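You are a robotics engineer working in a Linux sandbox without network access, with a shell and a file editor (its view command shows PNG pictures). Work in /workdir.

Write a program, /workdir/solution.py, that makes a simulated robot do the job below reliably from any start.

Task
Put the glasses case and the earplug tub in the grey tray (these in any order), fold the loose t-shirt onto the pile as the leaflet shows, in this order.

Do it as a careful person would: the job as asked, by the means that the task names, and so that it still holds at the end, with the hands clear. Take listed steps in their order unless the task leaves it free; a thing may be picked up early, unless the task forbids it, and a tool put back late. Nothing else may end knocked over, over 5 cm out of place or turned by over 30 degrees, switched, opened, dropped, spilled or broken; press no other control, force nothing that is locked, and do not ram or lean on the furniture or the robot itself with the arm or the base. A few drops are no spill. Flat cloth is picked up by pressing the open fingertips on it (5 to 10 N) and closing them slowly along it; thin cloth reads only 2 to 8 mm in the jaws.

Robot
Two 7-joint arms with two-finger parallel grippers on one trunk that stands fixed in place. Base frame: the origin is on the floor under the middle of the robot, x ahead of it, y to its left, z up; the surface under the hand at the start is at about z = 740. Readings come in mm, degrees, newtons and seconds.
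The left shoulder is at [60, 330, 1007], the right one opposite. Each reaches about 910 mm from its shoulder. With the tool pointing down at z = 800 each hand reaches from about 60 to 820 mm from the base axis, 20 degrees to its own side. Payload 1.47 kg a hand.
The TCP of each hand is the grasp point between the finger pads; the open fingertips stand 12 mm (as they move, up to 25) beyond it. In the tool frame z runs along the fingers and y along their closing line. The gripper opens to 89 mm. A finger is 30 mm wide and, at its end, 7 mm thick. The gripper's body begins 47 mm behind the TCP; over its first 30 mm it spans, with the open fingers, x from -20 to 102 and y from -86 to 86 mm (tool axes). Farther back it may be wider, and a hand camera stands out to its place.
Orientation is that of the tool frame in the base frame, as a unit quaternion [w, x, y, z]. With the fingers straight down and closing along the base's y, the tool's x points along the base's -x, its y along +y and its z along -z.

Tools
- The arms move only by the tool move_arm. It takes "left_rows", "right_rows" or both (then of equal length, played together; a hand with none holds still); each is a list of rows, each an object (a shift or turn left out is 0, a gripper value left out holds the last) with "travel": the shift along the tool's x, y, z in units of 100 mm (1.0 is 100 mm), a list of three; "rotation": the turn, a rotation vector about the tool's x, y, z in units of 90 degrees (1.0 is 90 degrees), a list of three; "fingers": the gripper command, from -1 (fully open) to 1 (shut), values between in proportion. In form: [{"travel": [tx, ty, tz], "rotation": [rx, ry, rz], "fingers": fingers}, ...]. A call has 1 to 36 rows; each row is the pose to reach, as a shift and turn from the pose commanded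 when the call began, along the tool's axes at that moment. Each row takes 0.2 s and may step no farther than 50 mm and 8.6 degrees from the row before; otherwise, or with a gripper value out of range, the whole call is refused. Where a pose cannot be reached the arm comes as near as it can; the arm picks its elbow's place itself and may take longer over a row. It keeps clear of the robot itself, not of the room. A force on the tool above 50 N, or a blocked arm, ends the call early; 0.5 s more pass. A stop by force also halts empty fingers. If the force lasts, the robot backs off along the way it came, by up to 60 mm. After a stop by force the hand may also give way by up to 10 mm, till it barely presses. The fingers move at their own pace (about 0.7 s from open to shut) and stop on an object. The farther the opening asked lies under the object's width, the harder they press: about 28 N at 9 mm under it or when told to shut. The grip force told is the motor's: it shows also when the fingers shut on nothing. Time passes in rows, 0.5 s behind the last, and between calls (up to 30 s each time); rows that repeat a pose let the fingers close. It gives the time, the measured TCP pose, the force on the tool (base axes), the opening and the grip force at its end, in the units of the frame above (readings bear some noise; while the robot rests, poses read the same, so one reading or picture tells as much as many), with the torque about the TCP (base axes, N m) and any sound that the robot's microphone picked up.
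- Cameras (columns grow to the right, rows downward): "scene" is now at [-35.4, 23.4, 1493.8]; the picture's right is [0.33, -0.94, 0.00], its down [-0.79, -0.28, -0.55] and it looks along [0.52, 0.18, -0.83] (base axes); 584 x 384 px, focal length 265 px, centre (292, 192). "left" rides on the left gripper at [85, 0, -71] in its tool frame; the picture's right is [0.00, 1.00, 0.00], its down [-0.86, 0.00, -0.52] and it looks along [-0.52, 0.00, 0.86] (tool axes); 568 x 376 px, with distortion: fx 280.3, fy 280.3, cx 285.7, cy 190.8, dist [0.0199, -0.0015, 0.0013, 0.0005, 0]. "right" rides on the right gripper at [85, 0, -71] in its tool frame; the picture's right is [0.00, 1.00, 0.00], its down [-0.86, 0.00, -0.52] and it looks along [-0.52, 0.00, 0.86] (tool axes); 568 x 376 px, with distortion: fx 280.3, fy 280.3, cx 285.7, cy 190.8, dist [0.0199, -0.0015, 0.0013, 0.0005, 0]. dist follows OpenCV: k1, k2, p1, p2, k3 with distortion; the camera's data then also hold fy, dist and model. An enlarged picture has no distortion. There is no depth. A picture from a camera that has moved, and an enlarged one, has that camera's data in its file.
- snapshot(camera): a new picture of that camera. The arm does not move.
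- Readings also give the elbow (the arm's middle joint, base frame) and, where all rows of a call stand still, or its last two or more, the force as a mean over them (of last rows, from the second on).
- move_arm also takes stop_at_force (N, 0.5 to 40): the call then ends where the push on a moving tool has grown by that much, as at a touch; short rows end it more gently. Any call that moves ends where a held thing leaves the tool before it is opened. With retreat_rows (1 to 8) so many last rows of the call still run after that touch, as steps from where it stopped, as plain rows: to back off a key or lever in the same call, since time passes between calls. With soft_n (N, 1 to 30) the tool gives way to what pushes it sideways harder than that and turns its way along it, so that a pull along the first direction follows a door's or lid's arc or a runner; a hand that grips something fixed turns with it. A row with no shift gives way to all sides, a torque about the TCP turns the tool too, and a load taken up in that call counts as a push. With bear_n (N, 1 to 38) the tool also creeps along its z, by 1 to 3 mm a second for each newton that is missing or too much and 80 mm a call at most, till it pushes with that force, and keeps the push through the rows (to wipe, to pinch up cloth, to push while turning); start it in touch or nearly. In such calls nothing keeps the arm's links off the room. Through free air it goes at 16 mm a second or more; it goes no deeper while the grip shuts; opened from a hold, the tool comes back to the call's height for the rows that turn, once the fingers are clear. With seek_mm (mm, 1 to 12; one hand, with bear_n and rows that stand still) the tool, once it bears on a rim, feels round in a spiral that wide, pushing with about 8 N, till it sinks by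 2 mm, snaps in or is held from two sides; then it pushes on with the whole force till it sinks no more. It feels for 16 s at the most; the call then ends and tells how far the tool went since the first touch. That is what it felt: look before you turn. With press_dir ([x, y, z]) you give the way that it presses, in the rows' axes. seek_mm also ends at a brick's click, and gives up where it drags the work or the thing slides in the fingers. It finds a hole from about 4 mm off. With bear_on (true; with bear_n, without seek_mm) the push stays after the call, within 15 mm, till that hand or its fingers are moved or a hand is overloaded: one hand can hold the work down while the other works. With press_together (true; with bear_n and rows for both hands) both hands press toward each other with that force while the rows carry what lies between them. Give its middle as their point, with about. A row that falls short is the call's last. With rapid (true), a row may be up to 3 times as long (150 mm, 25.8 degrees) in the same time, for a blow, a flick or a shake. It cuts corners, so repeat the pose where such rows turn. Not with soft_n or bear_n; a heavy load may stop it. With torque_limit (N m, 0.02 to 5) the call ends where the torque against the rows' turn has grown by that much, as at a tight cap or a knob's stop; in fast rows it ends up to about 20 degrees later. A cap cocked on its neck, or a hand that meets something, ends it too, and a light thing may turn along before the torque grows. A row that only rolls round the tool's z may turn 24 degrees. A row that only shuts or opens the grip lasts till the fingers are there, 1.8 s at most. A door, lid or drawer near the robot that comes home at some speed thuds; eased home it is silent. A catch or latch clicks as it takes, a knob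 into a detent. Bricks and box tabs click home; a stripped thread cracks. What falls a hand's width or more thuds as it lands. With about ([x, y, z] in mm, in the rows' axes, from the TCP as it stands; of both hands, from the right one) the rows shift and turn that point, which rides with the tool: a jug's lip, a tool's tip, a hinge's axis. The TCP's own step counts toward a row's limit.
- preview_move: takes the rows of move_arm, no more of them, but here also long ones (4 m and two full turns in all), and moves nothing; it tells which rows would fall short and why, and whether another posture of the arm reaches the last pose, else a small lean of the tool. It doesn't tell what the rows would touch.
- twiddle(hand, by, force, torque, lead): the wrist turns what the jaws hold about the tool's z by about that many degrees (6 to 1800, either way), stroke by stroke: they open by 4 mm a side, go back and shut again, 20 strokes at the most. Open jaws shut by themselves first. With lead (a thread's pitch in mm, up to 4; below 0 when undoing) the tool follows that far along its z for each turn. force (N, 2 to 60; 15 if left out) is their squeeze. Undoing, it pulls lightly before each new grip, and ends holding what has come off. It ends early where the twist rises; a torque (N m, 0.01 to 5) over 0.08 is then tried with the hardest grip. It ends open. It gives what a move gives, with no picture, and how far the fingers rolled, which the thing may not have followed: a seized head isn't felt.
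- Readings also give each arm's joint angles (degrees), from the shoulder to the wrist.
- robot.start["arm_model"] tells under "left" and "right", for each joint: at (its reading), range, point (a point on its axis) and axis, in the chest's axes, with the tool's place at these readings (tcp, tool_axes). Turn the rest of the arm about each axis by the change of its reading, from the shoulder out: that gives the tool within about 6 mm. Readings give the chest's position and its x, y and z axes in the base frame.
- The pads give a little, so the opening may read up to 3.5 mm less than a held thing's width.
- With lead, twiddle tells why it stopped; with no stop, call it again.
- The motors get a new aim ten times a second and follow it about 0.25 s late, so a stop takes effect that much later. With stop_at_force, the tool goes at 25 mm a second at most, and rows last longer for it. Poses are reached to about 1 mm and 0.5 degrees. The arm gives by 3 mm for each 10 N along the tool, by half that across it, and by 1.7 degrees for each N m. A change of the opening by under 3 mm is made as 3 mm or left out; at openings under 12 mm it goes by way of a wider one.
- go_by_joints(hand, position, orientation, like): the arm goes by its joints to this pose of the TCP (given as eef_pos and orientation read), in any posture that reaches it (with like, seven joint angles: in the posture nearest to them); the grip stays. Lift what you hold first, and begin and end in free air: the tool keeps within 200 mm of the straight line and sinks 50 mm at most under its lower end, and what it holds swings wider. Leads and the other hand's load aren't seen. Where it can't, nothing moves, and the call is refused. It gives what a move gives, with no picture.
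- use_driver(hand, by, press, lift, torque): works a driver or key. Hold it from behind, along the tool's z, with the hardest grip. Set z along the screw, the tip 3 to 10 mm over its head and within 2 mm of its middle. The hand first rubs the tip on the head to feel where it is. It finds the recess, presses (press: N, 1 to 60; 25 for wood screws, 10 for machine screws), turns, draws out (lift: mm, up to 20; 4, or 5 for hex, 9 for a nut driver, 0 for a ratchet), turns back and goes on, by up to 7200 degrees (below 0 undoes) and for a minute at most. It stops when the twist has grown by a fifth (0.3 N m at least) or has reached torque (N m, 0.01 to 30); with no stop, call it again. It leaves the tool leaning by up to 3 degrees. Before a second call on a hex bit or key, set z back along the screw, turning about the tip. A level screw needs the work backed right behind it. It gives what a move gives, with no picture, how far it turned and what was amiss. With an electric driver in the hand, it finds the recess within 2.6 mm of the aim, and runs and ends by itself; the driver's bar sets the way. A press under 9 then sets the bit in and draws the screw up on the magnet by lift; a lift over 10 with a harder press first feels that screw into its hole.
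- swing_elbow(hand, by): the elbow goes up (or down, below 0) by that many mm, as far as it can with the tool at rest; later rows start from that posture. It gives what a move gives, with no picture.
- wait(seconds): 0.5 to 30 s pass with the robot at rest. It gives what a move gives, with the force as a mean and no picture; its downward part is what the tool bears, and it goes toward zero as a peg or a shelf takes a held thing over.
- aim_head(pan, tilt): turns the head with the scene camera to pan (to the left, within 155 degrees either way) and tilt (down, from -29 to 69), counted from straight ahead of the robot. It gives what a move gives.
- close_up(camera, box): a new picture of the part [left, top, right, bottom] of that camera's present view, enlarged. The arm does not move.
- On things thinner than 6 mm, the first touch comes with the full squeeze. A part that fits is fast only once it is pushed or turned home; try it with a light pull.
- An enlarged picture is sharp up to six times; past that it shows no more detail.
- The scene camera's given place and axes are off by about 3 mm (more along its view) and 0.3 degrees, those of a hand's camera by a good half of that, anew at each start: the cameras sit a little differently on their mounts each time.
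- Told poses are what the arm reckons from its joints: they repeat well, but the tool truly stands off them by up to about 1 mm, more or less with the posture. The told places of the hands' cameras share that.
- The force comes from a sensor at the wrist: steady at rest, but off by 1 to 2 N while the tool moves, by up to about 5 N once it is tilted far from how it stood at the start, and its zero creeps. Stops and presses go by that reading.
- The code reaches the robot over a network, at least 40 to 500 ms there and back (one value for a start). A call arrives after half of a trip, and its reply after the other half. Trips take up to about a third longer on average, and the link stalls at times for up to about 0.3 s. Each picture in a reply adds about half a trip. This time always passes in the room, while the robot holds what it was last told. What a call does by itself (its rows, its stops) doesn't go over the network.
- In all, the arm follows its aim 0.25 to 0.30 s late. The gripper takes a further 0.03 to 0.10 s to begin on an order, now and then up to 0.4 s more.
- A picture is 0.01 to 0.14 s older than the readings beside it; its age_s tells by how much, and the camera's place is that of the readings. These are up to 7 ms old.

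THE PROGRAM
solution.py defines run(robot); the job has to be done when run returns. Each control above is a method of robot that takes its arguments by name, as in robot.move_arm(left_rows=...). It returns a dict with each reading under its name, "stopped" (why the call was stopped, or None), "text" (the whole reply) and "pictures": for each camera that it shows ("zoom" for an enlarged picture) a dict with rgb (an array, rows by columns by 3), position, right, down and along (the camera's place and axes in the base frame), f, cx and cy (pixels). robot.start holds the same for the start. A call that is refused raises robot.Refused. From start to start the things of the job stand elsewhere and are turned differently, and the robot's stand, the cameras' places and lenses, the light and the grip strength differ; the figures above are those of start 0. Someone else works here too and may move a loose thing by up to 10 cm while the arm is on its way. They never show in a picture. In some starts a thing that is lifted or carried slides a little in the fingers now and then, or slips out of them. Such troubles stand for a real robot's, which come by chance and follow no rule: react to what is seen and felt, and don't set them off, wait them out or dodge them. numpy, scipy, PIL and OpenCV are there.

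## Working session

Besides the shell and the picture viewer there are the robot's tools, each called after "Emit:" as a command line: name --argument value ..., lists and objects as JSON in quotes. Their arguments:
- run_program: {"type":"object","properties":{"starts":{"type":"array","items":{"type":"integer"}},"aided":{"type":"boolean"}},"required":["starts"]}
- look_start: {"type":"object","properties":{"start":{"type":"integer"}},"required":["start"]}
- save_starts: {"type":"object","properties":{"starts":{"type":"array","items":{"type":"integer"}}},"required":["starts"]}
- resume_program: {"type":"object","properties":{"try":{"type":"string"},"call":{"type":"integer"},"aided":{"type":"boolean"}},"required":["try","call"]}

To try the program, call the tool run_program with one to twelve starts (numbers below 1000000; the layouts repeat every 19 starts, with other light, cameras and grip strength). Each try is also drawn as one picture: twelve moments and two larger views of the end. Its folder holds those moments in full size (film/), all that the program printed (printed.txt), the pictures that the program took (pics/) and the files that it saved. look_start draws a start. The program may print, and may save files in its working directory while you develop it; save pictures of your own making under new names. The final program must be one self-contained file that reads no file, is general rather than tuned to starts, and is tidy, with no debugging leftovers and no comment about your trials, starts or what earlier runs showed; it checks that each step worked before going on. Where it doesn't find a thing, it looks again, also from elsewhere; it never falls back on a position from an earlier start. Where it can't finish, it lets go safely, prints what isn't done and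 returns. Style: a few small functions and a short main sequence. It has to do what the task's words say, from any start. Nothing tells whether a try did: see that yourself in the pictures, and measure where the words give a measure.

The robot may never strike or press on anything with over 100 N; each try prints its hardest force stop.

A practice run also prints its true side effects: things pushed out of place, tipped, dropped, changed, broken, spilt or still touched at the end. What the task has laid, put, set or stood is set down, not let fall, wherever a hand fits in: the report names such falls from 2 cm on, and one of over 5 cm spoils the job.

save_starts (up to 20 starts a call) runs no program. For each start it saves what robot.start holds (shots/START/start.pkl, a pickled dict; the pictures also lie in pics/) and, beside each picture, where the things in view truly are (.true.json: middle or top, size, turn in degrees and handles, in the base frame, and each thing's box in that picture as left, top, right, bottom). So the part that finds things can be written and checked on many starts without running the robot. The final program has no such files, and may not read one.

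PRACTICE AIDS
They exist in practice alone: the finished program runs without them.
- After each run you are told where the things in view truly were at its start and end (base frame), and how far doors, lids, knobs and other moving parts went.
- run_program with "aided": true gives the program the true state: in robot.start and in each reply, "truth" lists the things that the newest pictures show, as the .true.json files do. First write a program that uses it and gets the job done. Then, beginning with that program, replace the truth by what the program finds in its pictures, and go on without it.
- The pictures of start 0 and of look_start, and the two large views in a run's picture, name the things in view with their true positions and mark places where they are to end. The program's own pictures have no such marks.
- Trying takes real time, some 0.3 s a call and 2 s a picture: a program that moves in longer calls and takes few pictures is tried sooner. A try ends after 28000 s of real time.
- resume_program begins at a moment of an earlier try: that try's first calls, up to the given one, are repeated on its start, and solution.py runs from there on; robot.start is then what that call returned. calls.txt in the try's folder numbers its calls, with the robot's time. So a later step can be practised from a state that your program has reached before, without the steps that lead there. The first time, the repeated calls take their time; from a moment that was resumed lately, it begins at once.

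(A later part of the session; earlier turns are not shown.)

```bash
cd /workdir; cat dev/src/a_head.py dev/src/c_motion.py
```

```text
"""Puts the earplug tub and the glasses case in the tray, then folds the loose t-shirt onto the pile.

Lengths are in mm and angles in degrees, in the base frame. The shirt is folded on the free part of the
table, left of the pile, with its collar to the left.
"""
from collections import namedtuple

import cv2
import numpy as np
from scipy.ndimage import binary_fill_holes, map_coordinates
from scipy.optimize import least_squares
from scipy.spatial.transform import Rotation

LEFT, RIGHT = HANDS = ("left", "right")
TABLE_Z, PILE_Z = 740.0, 779.0
PILE_LENGTH, PILE_WIDTH = 362.0, 286.0
TRAY_LENGTH, TRAY_WIDTH, TRAY_RIM_Z, TRAY_FLOOR_Z = 260.0, 120.0, 770.0, 744.0

# One half of the flat shirt's outline, as (distance from the collar, distance from the middle line).
NECK, SHOULDER, SLEEVE, CUFF, ARMPIT, HEM = np.array(
    [[0, 77], [59, 210], [188, 358], [299, 289], [284, 240], [682, 236]], float)


class Setback(Exception):
    """A step did not work out; the message says what was seen or felt."""


def unit(angle):
    return np.array([np.cos(np.radians(angle)), np.sin(np.radians(angle))])


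def bearing(vector):
    return np.degrees(np.arctan2(vector[1], vector[0]))


def nearest_turn(angle, to, period=360):
    return to + (angle - to + period / 2) % period - period / 2


class Frame(namedtuple("Frame", "origin angle")):
    """A place and a direction on the table; its points are given as (along, to the left)."""

    def axes(self):
        return np.array([unit(self.angle), unit(self.angle + 90)])

    def at(self, points):
        return self.origin + np.asarray(points, float) @ self.axes()

    def local(self, points):
        return (np.asarray(points, float) - self.origin) @ self.axes().T



# ---------------------------------------------------------------- moving

SHOULDERS = {LEFT: np.array([60.0, 330, 1007]), RIGHT: np.array([60.0, -330, 1007])}
TIP = 24.0  # how far the shut fingertips stand beyond the TCP
WRIST_NEAREST, WRIST_FARTHEST, TIP_FARTHEST = 170.0, 622.0, 875.0
UP = np.array([0, 0, 1.0, 0, 0, 0])


def aim(point, z, heading, lean=(0, 0)):
    """A hand's pose: the fingertips' place, the side that its camera is on, and how the fingers lean from upright."""
    return np.array([*point, z, heading, *lean], float)


HOME = {LEFT: aim((450, 400), 1030, 10), RIGHT: aim((450, -250), 1030, 10)}
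PARKED = {LEFT: aim((280, 700), 1056, 40), RIGHT: aim((290, -450), 1100, -10)}


def leaned(lean):
    lean = np.atleast_2d(lean)
    return Rotation.from_rotvec(np.c_[lean[:, 1], -lean[:, 0], np.zeros(len(lean))], degrees=True)


def outward(hand, point):
    return bearing(point[:2] - SHOULDERS[hand][:2])


def in_reach(hand, target, direction=None, margin=0):
    """The aim with the least added lean, outward or in the given direction, at which the wrist can be there."""
    out = unit(outward(hand, target))
    extras = np.arange(-40, 110, 0.25)
    leans = target[4:] + extras[:, None] * (out if direction is None else unit(direction))
    wrists = target[:3] + leaned(leans).apply([*(-76 * out), 271]) - SHOULDERS[hand]
    distance = np.linalg.norm(wrists, axis=1)
    excess = np.max([WRIST_NEAREST - distance, 90 - wrists[:, :2] @ out, distance - WRIST_FARTHEST], axis=0)
    excess = np.maximum(excess + margin, 0)
    return np.r_[target[:4], leans[np.argmin(10 * excess + np.abs(extras))]]


def drawn_in(hand, target):
    """The aim, no farther ahead than the hand can stretch."""
    _, y, z = target[:3] - SHOULDERS[hand]
    return np.r_[min(target[0], SHOULDERS[hand][0] + np.sqrt(max(TIP_FARTHEST ** 2 - y * y - z * z, 0))), target[1:]]


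def tool_poses(hand, aims):
    """TCP places and orientations for a list of aims."""
    aims = np.array([in_reach(hand, target) for target in aims])
    turns = leaned(aims[:, 4:]) * Rotation.from_euler("xz", np.c_[np.full(len(aims), 180), aims[:, 3]], degrees=True)
    return aims[:, :3] - turns.apply([0, 0, TIP]), turns


def in_rows(starts, ends, step):
    """Aims for the rows of a straight move of one or both hands, each row as long as is allowed."""
    shares = np.linspace(0, 1, 25)
    effort = np.full(len(shares) - 1, 1e-6)
    for hand in ends:
        places, turns = tool_poses(hand, starts[hand] + np.outer(shares, ends[hand] - starts[hand]))
        effort = np.maximum.reduce([effort, np.linalg.norm(np.diff(places, axis=0), axis=1) / step,
                                    np.degrees((turns[:-1].inv() * turns[1:]).magnitude()) / 7.5])
    total = np.r_[0, np.cumsum(effort)]
    rows = np.interp(np.linspace(0, total[-1], int(total[-1]) + 2)[1:], total, shares)
    return [{hand: starts[hand] + share * (ends[hand] - starts[hand]) for hand in ends} for share in rows]


def within_row_limits(steps):
    """Each hand's shifts and turns, with rows put in wherever a step would be too long for one row."""
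    paths = {hand: np.r_[np.zeros((1, 6)), rows] for hand, rows in steps.items()}
    sizes = [np.linalg.norm(np.diff(path, axis=0).reshape(-1, 2, 3), axis=2) / (49.5, 8.5) for path in paths.values()]
    counts = np.max(sizes, axis=(0, 2)).astype(int) + 1
    return {hand: np.vstack([np.linspace(p, q, count + 1)[1:] for p, q, count in zip(path, path[1:], counts)])
            for hand, path in paths.items()}


class Arms:
    """Both arms, with the aims and finger openings that they were last given."""

    def __init__(self, robot):
        self.robot, self.reading, self.aims = robot, robot.start, {}
        self.openings = {hand: self.width(hand) for hand in HANDS}

    def width(self, hand):
        return self.reading[hand + "_gripper_width"]

    def has_cloth(self, hand):
        return self.openings[hand] == 0 and self.width(hand) > 0.6

    def pose(self, hand):
        turn = Rotation.from_quat(np.roll(self.reading[hand + "_orientation"], -1))
        return np.array(self.reading[hand + "_eef_pos"], float), turn

    def tip(self, hand):
        place, turn = self.pose(hand)
        return place + turn.apply([0, 0, TIP])

    def force(self, hand):
        return np.array(self.reading[hand + "_force"], float)

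    def set_posture(self, hand, target):
        """Goes to an aim by the joints, with the elbow up."""
        (place,), turns = tool_poses(hand, [target])
        side = 1 if hand == RIGHT else -1
        swing, far = outward(hand, place), np.linalg.norm((place - SHOULDERS[hand])[:2])
        like = [side * swing, -85 + far / 5, 0, 205 - far / 4, 0, 80, side * (swing - target[3])]
        self.reading = self.robot.go_by_joints(hand=hand, position=place.tolist(), like=[float(a) for a in like],
                                               orientation=np.roll(turns.as_quat()[0], 1).tolist())
        self.aims[hand] = target

    def send(self, steps, **options):
        """One call; steps holds for each hand its rows as (shift, turn, opening)."""
        rows = {hand + "_rows": [{"travel": (np.asarray(shift) / 100).tolist(), "rotation": (np.asarray(turn) / 90).tolist(),
                                  "fingers": float(np.clip(1 - opening / 44.5, -1, 1))}
                                 for shift, turn, opening in steps[hand]] for hand in steps}
        self.reading = self.robot.move_arm(**rows, **options)

    def play(self, rows, **options):
        """Plays rows of aims from where the hands are; returns how many of them were done."""
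        steps, places = {}, {}
        for hand in rows[0]:
            place, turn = self.pose(hand)
            places[hand], turns = tool_poses(hand, [row[hand] for row in rows])
            steps[hand] = np.c_[turn.inv().apply(places[hand] - place), (turn.inv() * turns).as_rotvec(degrees=True)]
        self.send({hand: [(row[:3], row[3:], self.openings[hand]) for row in path[:36]]
                   for hand, path in within_row_limits(steps).items()}, **options)
        miss = np.max([np.linalg.norm(places[hand] - self.pose(hand)[0], axis=1) for hand in places], axis=0)
        done = len(rows) if miss[-1] < 8 else int(np.argmin(miss))
        self.aims.update(rows[max(done - 1, 0)])
        return done

    def move(self, *goals, step=45):
        """Moves through goals, each with an aim for one hand or both."""
        rows, starts = [], dict(self.aims)
        for goal in goals:
            rows += in_rows(starts, goal, step)
            starts.update(goal)
        stalls = 0
        while rows:
            done = self.play(rows[:35])
            rows, stalls = rows[done:], stalls + (done < min(3, len(rows)))
            if any(self.openings[hand] == 0 and not self.has_cloth(hand) for hand in HANDS):
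                raise Setback("a hand holds no cloth")
            if stalls > 2 or "force" in (self.reading["stopped"] or ""):
                raise Setback(f"an arm stopped short: {self.reading['stopped'] or 'out of reach'}")

    def feel_down(self, hand, z, force):
        """Lowers a hand to height z or until it touches; tells whether it touched."""
        target = self.aims[hand] + (z - self.aims[hand][2]) * UP
        self.play(in_rows(self.aims, {hand: target}, 8), stop_at_force=force)
        self.aims[hand] = np.r_[self.tip(hand), target[3:]]
        return self.reading["stopped"] is not None

    def fingers(self, hands, opening, rows=1, shift=(0, 0), **options):
        """Opens or shuts the fingers evenly over so many rows, on the spot or with a level shift."""
        shares = np.linspace(0, 1, rows + 1)[1:]
        self.send({hand: [(self.pose(hand)[1].inv().apply(share * np.r_[shift, 0]), np.zeros(3),
                           share * opening + (1 - share) * self.openings[hand]) for share in shares] for hand in hands}, **options)
        self.openings.update(dict.fromkeys(hands, opening))
        self.aims.update({hand: self.aims[hand] + np.r_[shift, 0, 0, 0, 0] for hand in hands})

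    def rise(self, hands, z):
        self.move({hand: self.aims[hand] + max(z - self.aims[hand][2], 0) * UP for hand in hands})

    def straighten_up(self):
        """Brings both arms home with their elbows up, a posture that they lose in long work near the shoulders."""
        for hand in (RIGHT, LEFT):
            try:
                self.set_posture(hand, HOME[hand])
            except self.robot.Refused:
                self.reading = self.robot.swing_elbow(hand=hand, by=300)

    def go_home(self):
        self.rise(HANDS, TABLE_Z + 140)
        self.move(HOME)
        if any(abs(self.reading[hand + "_joint angles"][2]) > 20 for hand in HANDS):
            self.straighten_up()

    def look(self, camera):
        return self.robot.snapshot(camera=camera)["pictures"][camera]

    def zoom(self, scene, frame, along, across):
        """An enlarged scene picture of a rectangle in a frame."""
        corners = frame.at([(a, b) for a in along for b in across])
        pixels = project(scene, np.c_[corners, np.full(4, TABLE_Z + 20)]).clip(0, scene["rgb"].shape[1::-1])
        box = [int(p) for p in (*pixels.min(0), *pixels.max(0))]
        return self.robot.close_up(camera="scene", box=box)["pictures"]["zoom"]
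```

```bash
cd /workdir; cat dev/src/e_shirt.py
```

```text
# ---------------------------------------------------------------- handling cloth

DIAGONAL = 745.0  # from a sleeve's tip to the opposite corner of the hem, as held in the fingers
HALF_WIDTH = PILE_WIDTH / 2
FOLD = 126.0  # from the shirt's middle line to a folded side, which spreads a little later on
GATHERED = 18.0  # how much cloth a pinch takes in from either side


def drape(length, height, friction=0.35):
    """How far from under the hand the end of a cloth lies that trails over the table from that height."""
    hanging = np.linspace(0, length - 1, 400)
    pull = friction * (length - hanging)
    return np.interp(height, np.hypot(pull, hanging) - pull, length - hanging + pull * np.arcsinh(hanging / pull))


def bench_of(pile):
    """Frame at the near right corner of the folding place: left of the pile and not too near the shoulders."""
    x, y = pile.at((-5 - PILE_LENGTH / 2, HALF_WIDTH))
    x = np.clip(x, 300, 355)
    return Frame(np.array([x, np.clip(y, 295 - x, 100)]), 0)


def survey(arms, pile):
    """Parks the hands; returns an enlarged scene picture of the folding place and the shirt's mask in it."""
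    def find(scene):
        picture = arms.zoom(scene, pile, (-220, 420), (HALF_WIDTH, 1080))
        mask = cloth_mask(picture, pile)
        return (picture, mask) if area(mask) > 15000 else None

    return search(arms, find, "loose shirt")


def over(hand, point, z, heading):
    """An aim at a point of the table; far out it leans, and only so that both fingertips stay level."""
    out = outward(hand, point)
    free = np.interp(np.linalg.norm(point - SHOULDERS[hand][:2]), (698, 700, 760, 810), (180, 55, 40, 15))
    heading = np.clip(heading, out - free, out + free)
    return in_reach(hand, aim(point, z, heading), nearest_turn(heading, out, 180), margin=4)


def look_closely(arms, pile, spots):
    """Holds each hand over its (point, heading); returns the cloth that its camera sees around that point."""
    if len(spots) > 1 and np.linalg.norm(spots[LEFT][0] - spots[RIGHT][0]) < 180:
        raise Setback("the cloth is too narrow for both hands")
    low = {hand: over(hand, point, TABLE_Z, heading) for hand, (point, heading) in spots.items()}
    arms.move({hand: low[hand] + np.r_[leaned(low[hand][4:]).apply([0, 0, 130])[0], 0, 0, 0] for hand in spots})
    return {hand: cloth_mask(arms.look(hand), pile, point) for hand, (point, _) in spots.items()}


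def pinch(arms, spots, opening=42, z=TABLE_Z):
    """Presses the open fingertips on the cloth at each hand's (point, heading) and closes them slowly."""
    low = {hand: over(hand, point, z + 9, heading) for hand, (point, heading) in spots.items()}
    arms.openings.update(dict.fromkeys(spots, opening))
    arms.move({hand: low[hand] + 60 * UP for hand in spots}, low)
    arms.fingers(spots, opening, rows=7, bear_n=8)
    arms.fingers(spots, 0, rows=3)


def let_go(arms, away, slide=18):
    """Opens the hands and lifts each off the cloth, a little toward its direction so that the pinched edge falls flat."""
    arms.fingers(away, 40)
    arms.move({hand: arms.aims[hand] + [*(slide * unit(away[hand])), 35, 0, 0, 0] for hand in away}, step=15)
    arms.rise(away, TABLE_Z + 150)


def put_down(arms, pile):
    """After a setback: lays what a hand still holds on the folding place, and lets go."""
    holders = [hand for hand in HANDS if arms.has_cloth(hand)][:1]
    others = [hand for hand in HANDS if hand not in holders]
    arms.fingers(others, 40)
    arms.rise(others, TABLE_Z + 150)
    arms.move({hand: PARKED[hand] for hand in others})
    for hand in holders:
        arms.rise([hand], TABLE_Z + 300)
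        arms.move(*[{hand: aim(bench_of(pile).at((220, y)), TABLE_Z + h, 20)} for y, h in ((150, 600), (330, 40))])
        let_go(arms, {hand: 90})


# ---------------------------------------------------------------- the leaflet's steps

def trail(arms, pile, direction):
    """Hangs the shirt from its outermost corner in a direction and trails it over the table to the left."""
    bench = bench_of(pile)
    tip = corner(survey(arms, pile)[1], direction)
    heading = nearest_turn(tip.angle, outward(LEFT, tip.origin), 180)
    tip = corner(look_closely(arms, pile, {LEFT: (tip.origin, heading)})[LEFT], tip.angle + 180)
    pinch(arms, {LEFT: (tip.at((22, 0)), heading)})
    arms.rise([LEFT], TABLE_Z + 250)
    arms.move(*[{LEFT: aim(bench.at((215, 60 + drape(800, h))), TABLE_Z + h, 0)} for h in (830, 780, 720, 620, 480, 330)], step=35)


def stretch_out(arms, pile):
    """Takes the trailing end in the right hand, and lays the shirt down stretched between the hands."""
    bench = bench_of(pile)
    tip = corner(cloth_mask(arms.look("scene"), pile), -90)
    tip = corner(look_closely(arms, pile, {RIGHT: (tip.origin, 90)})[RIGHT], -90)
    lengths = np.arange(400, 800, 5)
    length = np.interp(np.linalg.norm(arms.tip(LEFT)[:2] - tip.origin), [drape(n, 330) for n in lengths], lengths)
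    pinch(arms, {RIGHT: (tip.at((22, 0)), 90)})
    arms.rise([RIGHT], TABLE_Z + 120)
    span = min(length - 25, 715)
    arms.move(*[{LEFT: drawn_in(LEFT, aim(bench.at((x, 50 + span)), TABLE_Z + h, -90)),
                 RIGHT: drawn_in(RIGHT, aim(bench.at((x, 50)), TABLE_Z + h, 90))}
                for x, h in [(400, 480)] + [(455 - drape(430, h), h) for h in (430, 340, 240, 140, 35)]], step=40)
    let_go(arms, {LEFT: 120, RIGHT: 180})


def abreast(bench, span, left, right, turned=90):
    """Aims for both hands, span apart along the table's edge, each given as (ahead of the bench, height, lean)."""
    return {hand: drawn_in(hand, aim(bench.at((x, y)), TABLE_Z + h, heading, (lean, 0)))
            for hand, (x, h, lean), y, heading in ((LEFT, left, 690, 90), (RIGHT, right, 690 - span, turned))}


def turn_over(arms, pile, shirt):
    """Hangs the shirt from its far shoulder and hem corner, and lays it on its other face with that side folded in."""
    bench, heading, grip = bench_of(pile), shirt.angle + 180, (49, V["u"])
    seen = look_closely(arms, pile, {LEFT: (shirt.at(grip), heading), RIGHT: (shirt.at(HEM - 35), heading)})
    shoulder, _ = fit_outline(seen[LEFT], trace(NECK + (8, -20), NECK, SHOULDER, (3 * SHOULDER + SLEEVE) / 4), [shirt])
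    grips = {LEFT: shoulder.at(grip), RIGHT: corner(seen[RIGHT], shirt.angle + 35).at((22, 0))}
    pinch(arms, {hand: (grips[hand], heading) for hand in HANDS}, opening=2 * GATHERED)
    span = V["span"]
    arms.move({LEFT: aim(bench.at((340, 620)), TABLE_Z + 210, 65), RIGHT: aim(bench.at((140, 90)), TABLE_Z + 230, 90)})
    path = [(545, 525, 45), (535, 490, 45), (465, 455, 40), (400, 375, 35), (320, 330, 30), (200, 230, 25), (110, 130, 25), (65, 50, 25), (55, 20, 25), (30, 13, 25)]
    hem = [(545, 595, 30), (535, 560, 30), (465, 525, 30), (400, 445, 25), (320, 400, 20), (200, 300, 15), (110, 200, 5), (V["over"], 110, 0), (V["over"] + 15, 65, -10), (V["back"], 20, -20)]
    arms.move(abreast(bench, span - 4, (400, 540, 35), (400, 610, 25)),
              *[abreast(bench, span - 4 + V["pull"] * (pair[1][1] < 100), *pair) for pair in zip(path, hem)], step=40)
    let_go(arms, {LEFT: 170, RIGHT: 0}, 28)


def spread_face_down(arms, pile):
    """Step 1, with the near side of step 2: returns the shirt's frame and mask."""
    direction = 145
    for _ in range(4):
        trail(arms, pile, direction)
        stretch_out(arms, pile)
        picture, mask = survey(arms, pile)
        shirt, direction = find_shirt(mask), -90
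        if shirt is not None:
            break
    else:
        raise Setback("the shirt does not spread out")
    for _ in range(1 if print_contrast(picture, shirt, TABLE_Z + 4) > 0.18 else 2):
        turn_over(arms, pile, shirt)
        mask = survey(arms, pile)[1]
        shirt = find_shirt(mask)
        if shirt is None:
            raise Setback("the shirt does not lie flat")
    return shirt, mask


def fold_far_side(arms, pile, shirt, mask):
    """Step 2: takes the far side by the sleeve and the hem's corner and folds it in, to the width of the pile."""
    along, across = shirt.local(GRID[mask]).T
    stations = np.arange(100, 660, 50)
    near_side = np.polyfit(stations, [across[np.abs(along - v) < 20].min() for v in stations], 1)
    heading, out = shirt.angle + 180, V["far_u"]
    edge = np.interp(out, (SHOULDER[1], SLEEVE[1]), (SHOULDER[0], SLEEVE[0]))
    seen = look_closely(arms, pile, {LEFT: (shirt.at((edge, out)), heading), RIGHT: (shirt.at(HEM), heading)})
    along, across = shirt.local(GRID[seen[LEFT]]).T
    grips = {LEFT: np.array([along[np.abs(across - out) < 4].min() + 20, out]),
             RIGHT: shirt.local(corner(seen[RIGHT], shirt.angle + 35).origin) - (20, 8)}
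    pinch(arms, {hand: (shirt.at(grips[hand]), heading) for hand in HANDS}, opening=2 * GATHERED)
    _log("  near_side", np.polyval(near_side, [100, 660]), grips)

    def swung(hand, out, up):
        v, u = grips[hand] + (V["taut"] * (-0.7 if hand == LEFT else 0.3), -GATHERED)
        fold = np.clip(2 * FOLD + np.polyval(near_side, v), FOLD - 40, FOLD + 15)
        flap = u - fold - V["take"][hand == RIGHT]
        return aim(shirt.at((v, fold + out * flap)), TABLE_Z + 16 + up * flap, heading, (10 * (1 - out), 0))

    arms.move(*[{hand: swung(hand, *point) for hand in HANDS}
                for point in ((0.95, 0.45), (0.5, 0.8), (-0.1, 0.9), (-0.6, 0.6), (-0.8, 0.15), (-1, 0))], step=25)
    let_go(arms, dict.fromkeys(HANDS, 180))


def measure_strip(arms, pile, length):
    """Checks that the shirt lies as a strip of that length and the pile's width; returns its frame and mask."""
    mask = survey(arms, pile)[1]
    strip, long, wide = bounding_box(mask)
    strip = Frame(strip.origin, nearest_turn(strip.angle, -90, 90))
    _log("  size", round(long), round(wide))
    if abs(long - length) > 80 or abs(wide - PILE_WIDTH) > 80:
        raise Setback(f"the folded shirt measures {long:.0f} by {wide:.0f}")
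    return strip, mask


def side_by_side(middle, z, heading, span):
    """Aims for both hands on a line from the right one to the left one; their cameras face along it."""
    offset = span / 2 * unit(heading)
    return {LEFT: aim(middle + offset, z, heading), RIGHT: aim(middle - offset, z, heading)}


def gather(arms, grips, inward, opening, tilt):
    """Holds the cloth down with one finger at each grip, and sweeps all layers of its end up to there with the other."""
    way = unit(inward)
    low = {hand: aim(grips[hand] - opening / 2 * way, TABLE_Z + 16, inward + 90 * np.sign(-way[1]), tilt * way) for hand in HANDS}
    arms.openings.update(dict.fromkeys(HANDS, opening))
    arms.move({hand: low[hand] + 60 * UP for hand in HANDS}, low)
    arms.fingers(HANDS, opening, rows=8, bear_n=V["force"])
    arms.fingers(HANDS, 0, rows=V["rows"], shift=opening / 2 * way, bear_n=V["force"])


def comb_out(arms, direction, comb, height):
    """Lets go of an end that was laid in a direction, and strokes what was gathered there on with the rear fingers."""
    way = unit(direction)
    arms.fingers(HANDS, 40, rows=3, shift=20 * way)
    arms.move(*[{hand: arms.aims[hand] + [*(on * way), up, 0, 0, 0] for hand in HANDS}
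                for on, up in ((comb, height), (comb + 10, 50))], step=12)
    arms.rise(HANDS, TABLE_Z + 150)


def fold_hem(arms, pile):
    """Step 3: draws the strip within reach of both hands and lays its hem up to the collar; returns that one's frame."""
    strip, mask = measure_strip(arms, pile, HEM[0])
    heading, sides = strip.angle + 90, {LEFT: 1, RIGHT: -1}
    seen = look_closely(arms, pile, {hand: (end_point(mask, strip, sides[hand]), heading) for hand in HANDS})
    grips = {hand: end_point(seen[hand], strip, sides[hand]) - V["hd"] * unit(strip.angle) for hand in HANDS}
    _log("  ends", grips)
    gather(arms, grips, strip.angle + 180, V["hd"] + 14, V["ht"])
    span = np.linalg.norm(grips[LEFT] - grips[RIGHT]) + V["hem_taut"]
    goal = np.array([max(441, pile.origin[0] - 32), 285])
    arms.move(side_by_side((grips[LEFT] + grips[RIGHT]) / 2, TABLE_Z + 90, heading, span),
              *[side_by_side(goal - (0, v), TABLE_Z + h, 0, span) for v, h in ((585, 220), (335, 310))], step=35)
    cloth = GRID[cloth_mask(arms.look(LEFT), pile)]
    shoulders = cloth[cloth[:, 1] > cloth[:, 1].max() - 90, 0]
    collar = np.array([(shoulders.min() + shoulders.max()) / 2, cloth[:, 1].max()])
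    _log("  collar", collar - goal, np.ptp(shoulders), span)
    collar = Frame(collar, bearing(goal - (0, 450) - collar))
    arms.move(*[side_by_side(collar.at((V["reach"] + back, 0)), TABLE_Z + h, collar.angle + 90, span)
                for back, h in ((170, 265), (85, 165), (45, 80), (30, 34), (0, 25))], step=35)
    comb_out(arms, collar.angle + 180, *V["hcomb"])
    return collar, min(span, np.ptp(shoulders) - 50)


def lift_packet(arms, collar, span):
    """Takes the packet by its shoulders and the hem on them, until both hands hold that many layers; returns their distance."""
    def held(v, h):
        return side_by_side(collar.at((V["reach"] + V["pd"] + v, 0)), TABLE_Z + h, collar.angle + 90, span)

    for _ in range(3):
        gather(arms, {hand: grip[:2] for hand, grip in held(0, 0).items()}, collar.angle, V["reach"] + V["pd"] + 2, V["pt"])
        _log("  first", arms.width(LEFT), arms.width(RIGHT))
        arms.move(held(15, 100), held(70, 190), step=25)
        _log("  lifted", arms.width(LEFT), arms.width(RIGHT))
        if min(map(arms.width, HANDS)) > 5.3:
            return span
        arms.move(held(15, 100), held(-5, 25), step=25)
        comb_out(arms, collar.angle + 180, 10, 15)
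        span -= 14
    raise Setback("the hands do not get hold of all layers")


def lay_on_pile(arms, pile, collar, span):
    """Step 4: lifts the packet and draws it onto the pile over the near end, which turns it over."""
    mask = survey(arms, pile)[1]
    along, across = collar.local(GRID[mask]).T
    _log("  size", round(np.ptp(along)), round(np.ptp(across)))
    if V["stereo"]: stereo(arms, "packet", LEFT, collar.at((180, 0)), 0, 1100)
    span = lift_packet(arms, collar, span) + V["p_taut"]
    hanging, end = 282, V["end"] - 180
    arms.move(*[side_by_side(collar.at((v, 0)), TABLE_Z + h, collar.angle + 90, span) for v, h in ((190, 265), (280, hanging + 100))], step=35)
    _log("  hanging", hanging, span, arms.width(LEFT), arms.width(RIGHT))

    def laying(x, h):
        return side_by_side(pile.at((end + x, 0)), PILE_Z + h, pile.angle + 90, span)

    arms.move(side_by_side(pile.at((-90, 130)), PILE_Z + hanging + 55, 55, span), laying(-30, hanging + 45), step=30)
    arms.zoom(arms.look("scene"), pile, (-240, 260), (-200, 200))
    arms.move(laying(-30, hanging - 25), *[laying(drape(hanging, h, 0.6) - 25, h) for h in hanging * np.array([0.85, 0.7, 0.5, 0.3, 0.12])],
              laying(hanging + V["drag"], V["low"]), step=20)
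    arms.zoom(arms.look("scene"), pile, (-240, 260), (-200, 200))
    comb_out(arms, pile.angle, *V["pcomb"])


def view_pile(arms, pile):
    search(arms, lambda scene: arms.zoom(scene, pile, (-240, 260), (-220, 220)), "pile")
    stereo(arms, "pile", RIGHT, pile.origin, 90, 1130)


def stereo(arms, name, hand, point, heading, z=1030):
    _log("  stereo", name, _N[0], *point)
    for dx, dy in ((-40, -30), (-40, 30), (40, 30), (40, -30))[::1]:
        arms.move({hand: aim(Frame(point, heading).at((dy - 50, dx)), z, heading, 17 * unit(heading))})
        arms.look(hand)
    arms.move(HOME)


def fold_shirt(arms, pile):
    """Folds the shirt onto the pile, beginning anew after a setback."""
    for _ in range(1):
        try:
            fold_far_side(arms, pile, *spread_face_down(arms, pile))
            lay_on_pile(arms, pile, *fold_hem(arms, pile))
            return True
        except Setback as setback:
            print(f"Beginning the shirt anew: {setback}.")
            put_down(arms, pile)
    return False


def run(robot):
    arms = Arms(robot)
    arms.straighten_up()
    pile = locate_pile(arms)
    for thing in (TUB, CASE):
        stow(arms, thing, pile)
    fold_shirt(arms, pile)
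    view_pile(arms, pile)
```

Emit:
run_program --starts '[0,1,2,3,4,5,6,8,10,13,14,17]' --aided true

```text
start 0: the program ran to its end; ended at 433 s after 223 calls; force stops 0; side effects: none; picture: runs/038_start0/film.png
truly, at the start (base frame, mm): glasses case middle [378.0, -100.0, 799.0], turned -78.0 degrees; grey tray inside top [718.0, -80.0, 744.0], turned -90.0 degrees; earplug tub middle [488.0, -80.0, 796.0], turned -90.0 degrees; orange work t-shirt middle [486.0, 316.0, 761.0], its own corners (two of the hem, then the upper outer ends) [[383.0, 340.0, 761.0], [433.0, 302.0, 759.0], [383.0, 331.0, 741.0], [348.0, 510.0, 741.0]], the middle of its top edge [558.0, 447.0, 741.0], 25% lying open; folded work t-shirt middle [452.0, -114.0, 769.0], turned -89.0 degrees; folded work t-shirt middle [469.0, -109.0, 749.0], turned -91.0 degrees
truly, at the end (base frame, mm): glasses case middle [715.0, -116.0, 764.0], turned -90.0 degrees; grey tray inside top [718.0, -80.0, 744.0], turned -90.0 degrees; earplug tub middle [710.0, 3.0, 761.0], turned -87.0 degrees; orange work t-shirt middle [441.0, -121.0, 792.0], its own corners (two of the hem, then the upper outer ends) [[601.0, -23.0, 798.0], [572.0, -171.0, 785.0], [422.0, -93.0, 784.0], [528.0, -44.0, 794.0]], the middle of its top edge [605.0, -99.0, 797.0], 26% lying open; folded work t-shirt middle [452.0, -114.0, 769.0], turned -89.0 degrees; folded work t-shirt middle [469.0, -109.0, 749.0], turned -91.0 degrees; grey tray middle [718.0, -80.0, 755.0], turned -90.0 degrees
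rt 2332 calls 223

start 1: the program ran to its end; ended at 427 s after 221 calls; force stops 0; side effects: none; picture: runs/038_start1/film.png
truly, at the start (base frame, mm): glasses case middle [328.0, -250.0, 799.0], turned -78.0 degrees; grey tray inside top [668.0, -230.0, 744.0], turned -90.0 degrees; earplug tub middle [438.0, -230.0, 796.0], turned -90.0 degrees; orange work t-shirt middle [458.0, 262.0, 761.0], its own corners (two of the hem, then the upper outer ends) [[353.0, 258.0, 761.0], [410.0, 234.0, 759.0], [355.0, 250.0, 741.0], [274.0, 413.0, 741.0]], the middle of its top edge [493.0, 407.0, 741.0], 25% lying open; folded work t-shirt middle [402.0, -264.0, 769.0], turned -89.0 degrees; folded work t-shirt middle [419.0, -259.0, 749.0], turned -91.0 degrees; grey tray middle [668.0, -230.0, 755.0], turned -90.0 degrees
truly, at the end (base frame, mm): glasses case middle [670.0, -265.0, 764.0], turned -90.0 degrees; grey tray inside top [668.0, -230.0, 744.0], turned -90.0 degrees; earplug tub middle [671.0, -147.0, 761.0], turned -12.0 degrees; orange work t-shirt middle [386.0, -261.0, 792.0], its own corners (two of the hem, then the upper outer ends) [[541.0, -188.0, 801.0], [529.0, -322.0, 793.0], [374.0, -239.0, 796.0], [458.0, -176.0, 789.0]], the middle of its top edge [553.0, -238.0, 787.0], 27% lying open; folded work t-shirt middle [402.0, -264.0, 769.0], turned -89.0 degrees; folded work t-shirt middle [419.0, -259.0, 749.0], turned -91.0 degrees; grey tray middle [668.0, -230.0, 755.0], turned -90.0 degrees
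rt 2374 calls 221

start 2: the program ran to its end; ended at 477 s after 218 calls; force stops 0; side effects: none; picture: runs/038_start2/film.png
truly, at the start (base frame, mm): glasses case middle [478.0, -200.0, 799.0], turned -78.0 degrees; grey tray inside top [818.0, -180.0, 744.0], turned -90.0 degrees; earplug tub middle [588.0, -180.0, 796.0], turned -90.0 degrees; orange work t-shirt middle [664.0, 274.0, 761.0], its own corners (two of the hem, then the upper outer ends) [[560.0, 276.0, 761.0], [615.0, 249.0, 759.0], [561.0, 267.0, 741.0], [489.0, 434.0, 741.0]], the middle of its top edge [707.0, 418.0, 741.0], 25% lying open; folded work t-shirt middle [552.0, -214.0, 769.0], turned -89.0 degrees; folded work t-shirt middle [569.0, -209.0, 749.0], turned -91.0 degrees
truly, at the end (base frame, mm): glasses case middle [812.0, -218.0, 764.0], turned -89.0 degrees; grey tray inside top [818.0, -180.0, 744.0], turned -90.0 degrees; earplug tub middle [814.0, -94.0, 761.0], turned -16.0 degrees; orange work t-shirt middle [540.0, -223.0, 793.0], its own corners (two of the hem, then the upper outer ends) [[700.0, -164.0, 796.0], [711.0, -239.0, 792.0], [529.0, -181.0, 797.0], [603.0, -123.0, 789.0]], the middle of its top edge [653.0, -205.0, 815.0], 24% lying open; folded work t-shirt middle [552.0, -214.0, 769.0], turned -89.0 degrees; folded work t-shirt middle [569.0, -209.0, 749.0], turned -91.0 degrees
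rt 2272 calls 218

start 3: the program ran to its end; ended at 404 s after 222 calls; force stops 0; side effects: none; picture: runs/038_start3/film.png
truly, at the start (base frame, mm): glasses case middle [378.0, -250.0, 799.0], turned -78.0 degrees; grey tray inside top [718.0, -230.0, 744.0], turned -90.0 degrees; earplug tub middle [488.0, -230.0, 796.0], turned -90.0 degrees; orange work t-shirt middle [500.0, 237.0, 761.0], its own corners (two of the hem, then the upper outer ends) [[409.0, 288.0, 761.0], [445.0, 238.0, 759.0], [406.0, 280.0, 741.0], [422.0, 461.0, 741.0]], the middle of its top edge [606.0, 343.0, 741.0], 25% lying open; folded work t-shirt middle [452.0, -264.0, 769.0], turned -89.0 degrees; folded work t-shirt middle [469.0, -259.0, 749.0], turned -91.0 degrees; grey tray middle [718.0, -230.0, 755.0], turned -90.0 degrees
truly, at the end (base frame, mm): glasses case middle [718.0, -265.0, 764.0], turned -90.0 degrees; grey tray inside top [718.0, -230.0, 744.0], turned -90.0 degrees; earplug tub middle [720.0, -146.0, 761.0], turned -12.0 degrees; orange work t-shirt middle [428.0, -256.0, 793.0], its own corners (two of the hem, then the upper outer ends) [[581.0, -171.0, 792.0], [599.0, -329.0, 784.0], [416.0, -211.0, 804.0], [510.0, -188.0, 796.0]], the middle of its top edge [600.0, -239.0, 793.0], 27% lying open; folded work t-shirt middle [452.0, -264.0, 769.0], turned -89.0 degrees; folded work t-shirt middle [469.0, -259.0, 749.0], turned -91.0 degrees; grey tray middle [718.0, -230.0, 755.0], turned -90.0 degrees
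rt 2108 calls 222

start 4: the program ran to its end; ended at 399 s after 223 calls; force stops 0; side effects: none; picture: runs/038_start4/film.png
truly, at the start (base frame, mm): glasses case middle [328.0, -200.0, 799.0], turned -78.0 degrees; grey tray inside top [668.0, -180.0, 744.0], turned -90.0 degrees; earplug tub middle [438.0, -180.0, 796.0], turned -90.0 degrees; orange work t-shirt middle [438.0, 301.0, 761.0], its own corners (two of the hem, then the upper outer ends) [[339.0, 336.0, 761.0], [383.0, 293.0, 759.0], [338.0, 327.0, 741.0], [321.0, 508.0, 741.0]], the middle of its top edge [524.0, 424.0, 741.0], 25% lying open; folded work t-shirt middle [402.0, -214.0, 769.0], turned -89.0 degrees; folded work t-shirt middle [419.0, -209.0, 749.0], turned -91.0 degrees
truly, at the end (base frame, mm): glasses case middle [668.0, -215.0, 764.0], turned -89.0 degrees; grey tray inside top [668.0, -180.0, 744.0], turned -90.0 degrees; earplug tub middle [665.0, -95.0, 761.0], turned -11.0 degrees; orange work t-shirt middle [379.0, -212.0, 793.0], its own corners (two of the hem, then the upper outer ends) [[533.0, -135.0, 797.0], [547.0, -266.0, 800.0], [347.0, -185.0, 784.0], [458.0, -114.0, 791.0]], the middle of its top edge [545.0, -204.0, 787.0], 25% lying open; folded work t-shirt middle [402.0, -214.0, 769.0], turned -89.0 degrees; folded work t-shirt middle [419.0, -209.0, 749.0], turned -91.0 degrees; grey tray middle [668.0, -180.0, 755.0], turned -90.0 degrees; t-shirt leaflet middle [839.0, -235.0, 873.0], turned -90.0 degrees
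rt 2193 calls 223

start 5: the program ran to its end; ended at 232 s after 120 calls; force stops 0; side effects: none; picture: runs/038_start5/film.png
truly, at the start (base frame, mm): glasses case middle [377.0, -197.0, 799.0], turned -77.0 degrees; grey tray inside top [718.0, -180.0, 744.0], turned -90.0 degrees; earplug tub middle [487.0, -176.0, 796.0], turned -89.0 degrees; orange work t-shirt middle [536.0, 233.0, 761.0], its own corners (two of the hem, then the upper outer ends) [[438.0, 270.0, 761.0], [481.0, 226.0, 759.0], [437.0, 262.0, 741.0], [426.0, 444.0, 741.0]], the middle of its top edge [625.0, 354.0, 741.0], 25% lying open; folded work t-shirt middle [451.0, -210.0, 769.0], turned -88.0 degrees; folded work t-shirt middle [468.0, -204.0, 749.0], turned -91.0 degrees; grey tray middle [718.0, -180.0, 755.0], turned -90.0 degrees
truly, at the end (base frame, mm): glasses case middle [716.0, -218.0, 764.0], turned -90.0 degrees; grey tray inside top [718.0, -180.0, 744.0], turned -90.0 degrees; earplug tub middle [717.0, -96.0, 761.0], turned -11.0 degrees; orange work t-shirt middle [466.0, 188.0, 770.0], its own corners (two of the hem, then the upper outer ends) [[436.0, 219.0, 742.0], [488.0, 244.0, 744.0], [464.0, 245.0, 741.0], [334.0, 46.0, 741.0]], the middle of its top edge [430.0, 194.0, 742.0], 18% lying open; folded work t-shirt middle [451.0, -210.0, 769.0], turned -88.0 degrees; folded work t-shirt middle [468.0, -204.0, 749.0], turned -91.0 degrees; grey tray middle [718.0, -180.0, 755.0], turned -90.0 degrees
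Beginning the shirt anew: a hand holds no cloth.
rt 516 calls 120

start 6: the program ran to its end; ended at 417 s after 222 calls; force stops 0; side effects: none; picture: runs/038_start6/film.png
truly, at the start (base frame, mm): glasses case middle [427.0, -228.0, 799.0], turned -77.0 degrees; grey tray inside top [768.0, -230.0, 744.0], turned -90.0 degrees; earplug tub middle [537.0, -207.0, 796.0], turned -89.0 degrees; orange work t-shirt middle [487.0, 246.0, 761.0], its own corners (two of the hem, then the upper outer ends) [[387.0, 279.0, 761.0], [432.0, 237.0, 759.0], [386.0, 271.0, 741.0], [367.0, 452.0, 741.0]], the middle of its top edge [571.0, 370.0, 741.0], 25% lying open; folded work t-shirt middle [501.0, -241.0, 769.0], turned -88.0 degrees; folded work t-shirt middle [518.0, -235.0, 749.0], turned -91.0 degrees
truly, at the end (base frame, mm): glasses case middle [766.0, -269.0, 764.0], turned -90.0 degrees; grey tray inside top [768.0, -230.0, 744.0], turned -90.0 degrees; earplug tub middle [764.0, -146.0, 761.0], turned -11.0 degrees; orange work t-shirt middle [490.0, -236.0, 793.0], its own corners (two of the hem, then the upper outer ends) [[654.0, -168.0, 797.0], [660.0, -287.0, 783.0], [467.0, -203.0, 799.0], [572.0, -152.0, 789.0]], the middle of its top edge [657.0, -216.0, 785.0], 27% lying open; folded work t-shirt middle [501.0, -241.0, 769.0], turned -88.0 degrees; folded work t-shirt middle [518.0, -235.0, 749.0], turned -91.0 degrees; grey tray middle [768.0, -230.0, 755.0], turned -90.0 degrees
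rt 2262 calls 222

start 8: the program ran to its end; ended at 228 s after 134 calls; force stops 0; side effects: none; picture: runs/038_start8/film.png
truly, at the start (base frame, mm): glasses case middle [328.0, -248.0, 799.0], turned -78.0 degrees; grey tray inside top [668.0, -230.0, 744.0], turned -90.0 degrees; earplug tub middle [438.0, -228.0, 796.0], turned -90.0 degrees; orange work t-shirt middle [462.0, 264.0, 761.0], its own corners (two of the hem, then the upper outer ends) [[357.0, 268.0, 761.0], [412.0, 240.0, 759.0], [358.0, 260.0, 741.0], [290.0, 428.0, 741.0]], the middle of its top edge [508.0, 406.0, 741.0], 25% lying open; folded work t-shirt middle [401.0, -262.0, 769.0], turned -89.0 degrees; folded work t-shirt middle [419.0, -257.0, 749.0], turned -91.0 degrees; grey tray middle [668.0, -230.0, 755.0], turned -90.0 degrees
truly, at the end (base frame, mm): glasses case middle [669.0, -266.0, 764.0], turned -90.0 degrees; grey tray inside top [668.0, -230.0, 744.0], turned -90.0 degrees; earplug tub middle [667.0, -144.0, 761.0], turned -11.0 degrees; orange work t-shirt middle [535.0, 234.0, 771.0], its own corners (two of the hem, then the upper outer ends) [[566.0, 117.0, 742.0], [687.0, 145.0, 742.0], [485.0, 185.0, 741.0], [502.0, 341.0, 795.0]], the middle of its top edge [485.0, 156.0, 794.0], 18% lying open; folded work t-shirt middle [401.0, -262.0, 769.0], turned -89.0 degrees; folded work t-shirt middle [419.0, -257.0, 749.0], turned -91.0 degrees; grey tray middle [668.0, -230.0, 755.0], turned -90.0 degrees
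Beginning the shirt anew: a hand holds no cloth.
rt 980 calls 134

start 10: the program ran to its end; ended at 334 s after 172 calls; force stops 0; side effects: none; picture: runs/038_start10/film.png
truly, at the start (base frame, mm): glasses case middle [428.0, -250.0, 799.0], turned -78.0 degrees; grey tray inside top [768.0, -230.0, 744.0], turned -90.0 degrees; earplug tub middle [538.0, -230.0, 796.0], turned -90.0 degrees; orange work t-shirt middle [532.0, 211.0, 761.0], its own corners (two of the hem, then the upper outer ends) [[427.0, 216.0, 761.0], [482.0, 188.0, 759.0], [428.0, 208.0, 741.0], [362.0, 377.0, 741.0]], the middle of its top edge [580.0, 353.0, 741.0], 25% lying open; folded work t-shirt middle [502.0, -264.0, 769.0], turned -89.0 degrees; folded work t-shirt middle [519.0, -259.0, 749.0], turned -91.0 degrees
truly, at the end (base frame, mm): glasses case middle [766.0, -267.0, 764.0], turned -90.0 degrees; grey tray inside top [768.0, -230.0, 744.0], turned -90.0 degrees; earplug tub middle [764.0, -148.0, 761.0], turned -12.0 degrees; orange work t-shirt middle [506.0, 189.0, 771.0], its own corners (two of the hem, then the upper outer ends) [[438.0, 46.0, 743.0], [466.0, 95.0, 747.0], [590.0, 190.0, 741.0], [524.0, 267.0, 772.0]], the middle of its top edge [573.0, 199.0, 748.0], 17% lying open; folded work t-shirt middle [502.0, -264.0, 769.0], turned -89.0 degrees; folded work t-shirt middle [519.0, -259.0, 749.0], turned -91.0 degrees; grey tray middle [768.0, -230.0, 755.0], turned -90.0 degrees
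Beginning the shirt anew: a hand holds no cloth.
rt 1725 calls 172

start 13: the program ran to its end; ended at 475 s after 229 calls; force stops 0; side effects: none; picture: runs/038_start13/film.png
truly, at the start (base frame, mm): glasses case middle [428.0, -100.0, 799.0], turned -78.0 degrees; grey tray inside top [768.0, -80.0, 744.0], turned -90.0 degrees; earplug tub middle [538.0, -80.0, 796.0], turned -90.0 degrees; orange work t-shirt middle [578.0, 365.0, 761.0], its own corners (two of the hem, then the upper outer ends) [[476.0, 391.0, 761.0], [524.0, 352.0, 759.0], [476.0, 382.0, 741.0], [443.0, 562.0, 741.0]], the middle of its top edge [652.0, 495.0, 741.0], 25% lying open; folded work t-shirt middle [502.0, -114.0, 769.0], turned -89.0 degrees; folded work t-shirt middle [519.0, -109.0, 749.0], turned -91.0 degrees; grey tray middle [768.0, -80.0, 755.0], turned -90.0 degrees
truly, at the end (base frame, mm): glasses case middle [765.0, -117.0, 764.0], turned -90.0 degrees; grey tray inside top [768.0, -80.0, 744.0], turned -90.0 degrees; earplug tub middle [760.0, 6.0, 761.0], turned -14.0 degrees; orange work t-shirt middle [484.0, -125.0, 795.0], its own corners (two of the hem, then the upper outer ends) [[653.0, 0.0, 794.0], [662.0, -150.0, 781.0], [412.0, -55.0, 802.0], [538.0, -57.0, 808.0]], the middle of its top edge [651.0, -156.0, 802.0], 26% lying open; folded work t-shirt middle [502.0, -114.0, 769.0], turned -89.0 degrees; folded work t-shirt middle [519.0, -109.0, 749.0], turned -91.0 degrees
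rt 2342 calls 229

start 14: the program ran to its end; ended at 301 s after 160 calls; force stops 0; side effects: none; picture: runs/038_start14/film.png
truly, at the start (base frame, mm): glasses case middle [328.0, -150.0, 799.0], turned -78.0 degrees; grey tray inside top [668.0, -130.0, 744.0], turned -90.0 degrees; earplug tub middle [438.0, -130.0, 796.0], turned -90.0 degrees; orange work t-shirt middle [465.0, 343.0, 761.0], its own corners (two of the hem, then the upper outer ends) [[360.0, 343.0, 761.0], [417.0, 317.0, 759.0], [362.0, 335.0, 741.0], [288.0, 501.0, 741.0]], the middle of its top edge [507.0, 487.0, 741.0], 25% lying open; folded work t-shirt middle [402.0, -164.0, 769.0], turned -89.0 degrees; folded work t-shirt middle [419.0, -159.0, 749.0], turned -91.0 degrees; grey tray middle [668.0, -130.0, 755.0], turned -90.0 degrees
truly, at the end (base frame, mm): glasses case middle [666.0, -166.0, 764.0], turned -90.0 degrees; grey tray inside top [668.0, -130.0, 744.0], turned -90.0 degrees; earplug tub middle [667.0, -47.0, 761.0], turned -12.0 degrees; orange work t-shirt middle [471.0, 477.0, 748.0], its own corners (two of the hem, then the upper outer ends) [[686.0, 187.0, 742.0], [413.0, 95.0, 742.0], [547.0, 530.0, 753.0], [689.0, 682.0, 746.0]], the middle of its top edge [418.0, 717.0, 747.0], 59% lying open; folded work t-shirt middle [402.0, -164.0, 769.0], turned -89.0 degrees; folded work t-shirt middle [419.0, -159.0, 749.0], turned -91.0 degrees; grey tray middle [668.0, -130.0, 755.0], turned -90.0 degrees
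Beginning the shirt anew: the shirt does not lie flat.
rt 1170 calls 160

start 17: the program ran to its end; ended at 416 s after 219 calls; force stops 0; side effects: none; picture: runs/038_start17/film.png
truly, at the start (base frame, mm): glasses case middle [327.0, -91.0, 799.0], turned -78.0 degrees; grey tray inside top [668.0, -80.0, 744.0], turned -90.0 degrees; earplug tub middle [437.0, -71.0, 796.0], turned -90.0 degrees; orange work t-shirt middle [417.0, 388.0, 761.0], its own corners (two of the hem, then the upper outer ends) [[324.0, 437.0, 761.0], [362.0, 388.0, 759.0], [322.0, 428.0, 741.0], [333.0, 610.0, 741.0]], the middle of its top edge [520.0, 496.0, 741.0], 25% lying open; folded work t-shirt middle [400.0, -105.0, 769.0], turned -89.0 degrees; folded work t-shirt middle [418.0, -99.0, 749.0], turned -91.0 degrees; grey tray middle [668.0, -80.0, 755.0], turned -90.0 degrees
truly, at the end (base frame, mm): glasses case middle [669.0, -119.0, 764.0], turned -90.0 degrees; grey tray inside top [668.0, -80.0, 744.0], turned -90.0 degrees; earplug tub middle [668.0, 4.0, 761.0], turned -12.0 degrees; orange work t-shirt middle [370.0, -99.0, 796.0], its own corners (two of the hem, then the upper outer ends) [[471.0, 1.0, 787.0], [526.0, -135.0, 805.0], [372.0, -36.0, 818.0], [452.0, -39.0, 796.0]], the middle of its top edge [534.0, -74.0, 797.0], 24% lying open; folded work t-shirt middle [400.0, -105.0, 769.0], turned -89.0 degrees; folded work t-shirt middle [418.0, -99.0, 749.0], turned -91.0 degrees; grey tray middle [668.0, -80.0, 755.0], turned -90.0 degrees
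rt 2170 calls 219
```

```bash
cd /workdir; python3 dev/exp.py 038_start0,038_start1,038_start2,038_start3 1.7; cp /tmp/a.png /tmp/a1.png; python3 dev/exp.py 038_start4,038_start6,038_start13,038_start17 1.7; cp /tmp/a.png /tmp/a2.png
```

```text
038_start0 jaws ['9.0 9.6', '8.3 9.0'] hang [('226', '8.3', '9.0')] | size ['694 278', '290 312'] | top_z: 826, corners: 601, -23, 798, 572, -171, 785, 422, -93, 784, 528, -44, 794, neck: 605, -99, 797 []
038_start1 jaws ['11.8 7.6', '10.3 6.5'] hang [('214', '10.3', '6.5')] | size ['695 289', '368 301'] | top_z: 824, corners: 541, -188, 801, 529, -322, 793, 374, -239, 796, 458, -176, 789, neck: 553, -238, 787 []
038_start2 jaws ['9.3 8.7', '8.4 8.1'] hang [('200', '8.4', '8.1')] | size ['689 259', '358 275'] | top_z: 835, corners: 700, -164, 796, 711, -239, 792, 529, -181, 797, 603, -123, 789, neck: 653, -205, 815 []
038_start3 jaws ['12.1 8.3', '10.0 6.8'] hang [('208', '10.0', '6.8')] | size ['692 284', '358 296'] | top_z: 819, corners: 581, -171, 792, 599, -329, 784, 416, -211, 804, 510, -188, 796, neck: 600, -239, 793 []
038_start13 jaws ['6.1 9.7', '4.7 8.3', '7.2 9.7', '6.5 9.7'] hang [('172', '6.5', '9.7')] | size ['677 281', '274 313'] | top_z: 825, corners: 653, 0, 794, 662, -150, 781, 412, -55, 802, 538, -57, 808, neck: 651, -156, 802 []
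038_start17 jaws ['7.6 6.4', '7.6 6.0'] hang [('192', '7.6', '6.0')] | size ['682 259', '253 291'] | top_z: 827, corners: 471, 1, 787, 526, -135, 805, 372, -36, 818, 452, -39, 796, neck: 534, -74, 797 []
038_start4 jaws ['10.9 8.5', '9.5 8.2'] hang [('214', '9.5', '8.2')] | size ['683 268', '354 286'] | top_z: 831, corners: 533, -135, 797, 547, -266, 800, 347, -185, 784, 458, -114, 791, neck: 545, -204, 787 []
038_start6 jaws ['9.2 8.0', '8.8 7.2'] hang [('216', '8.8', '7.2')] | size ['679 270', '354 286'] | top_z: 821, corners: 654, -168, 797, 660, -287, 783, 467, -203, 799, 572, -152, 789, neck: 657, -216, 785 []
```

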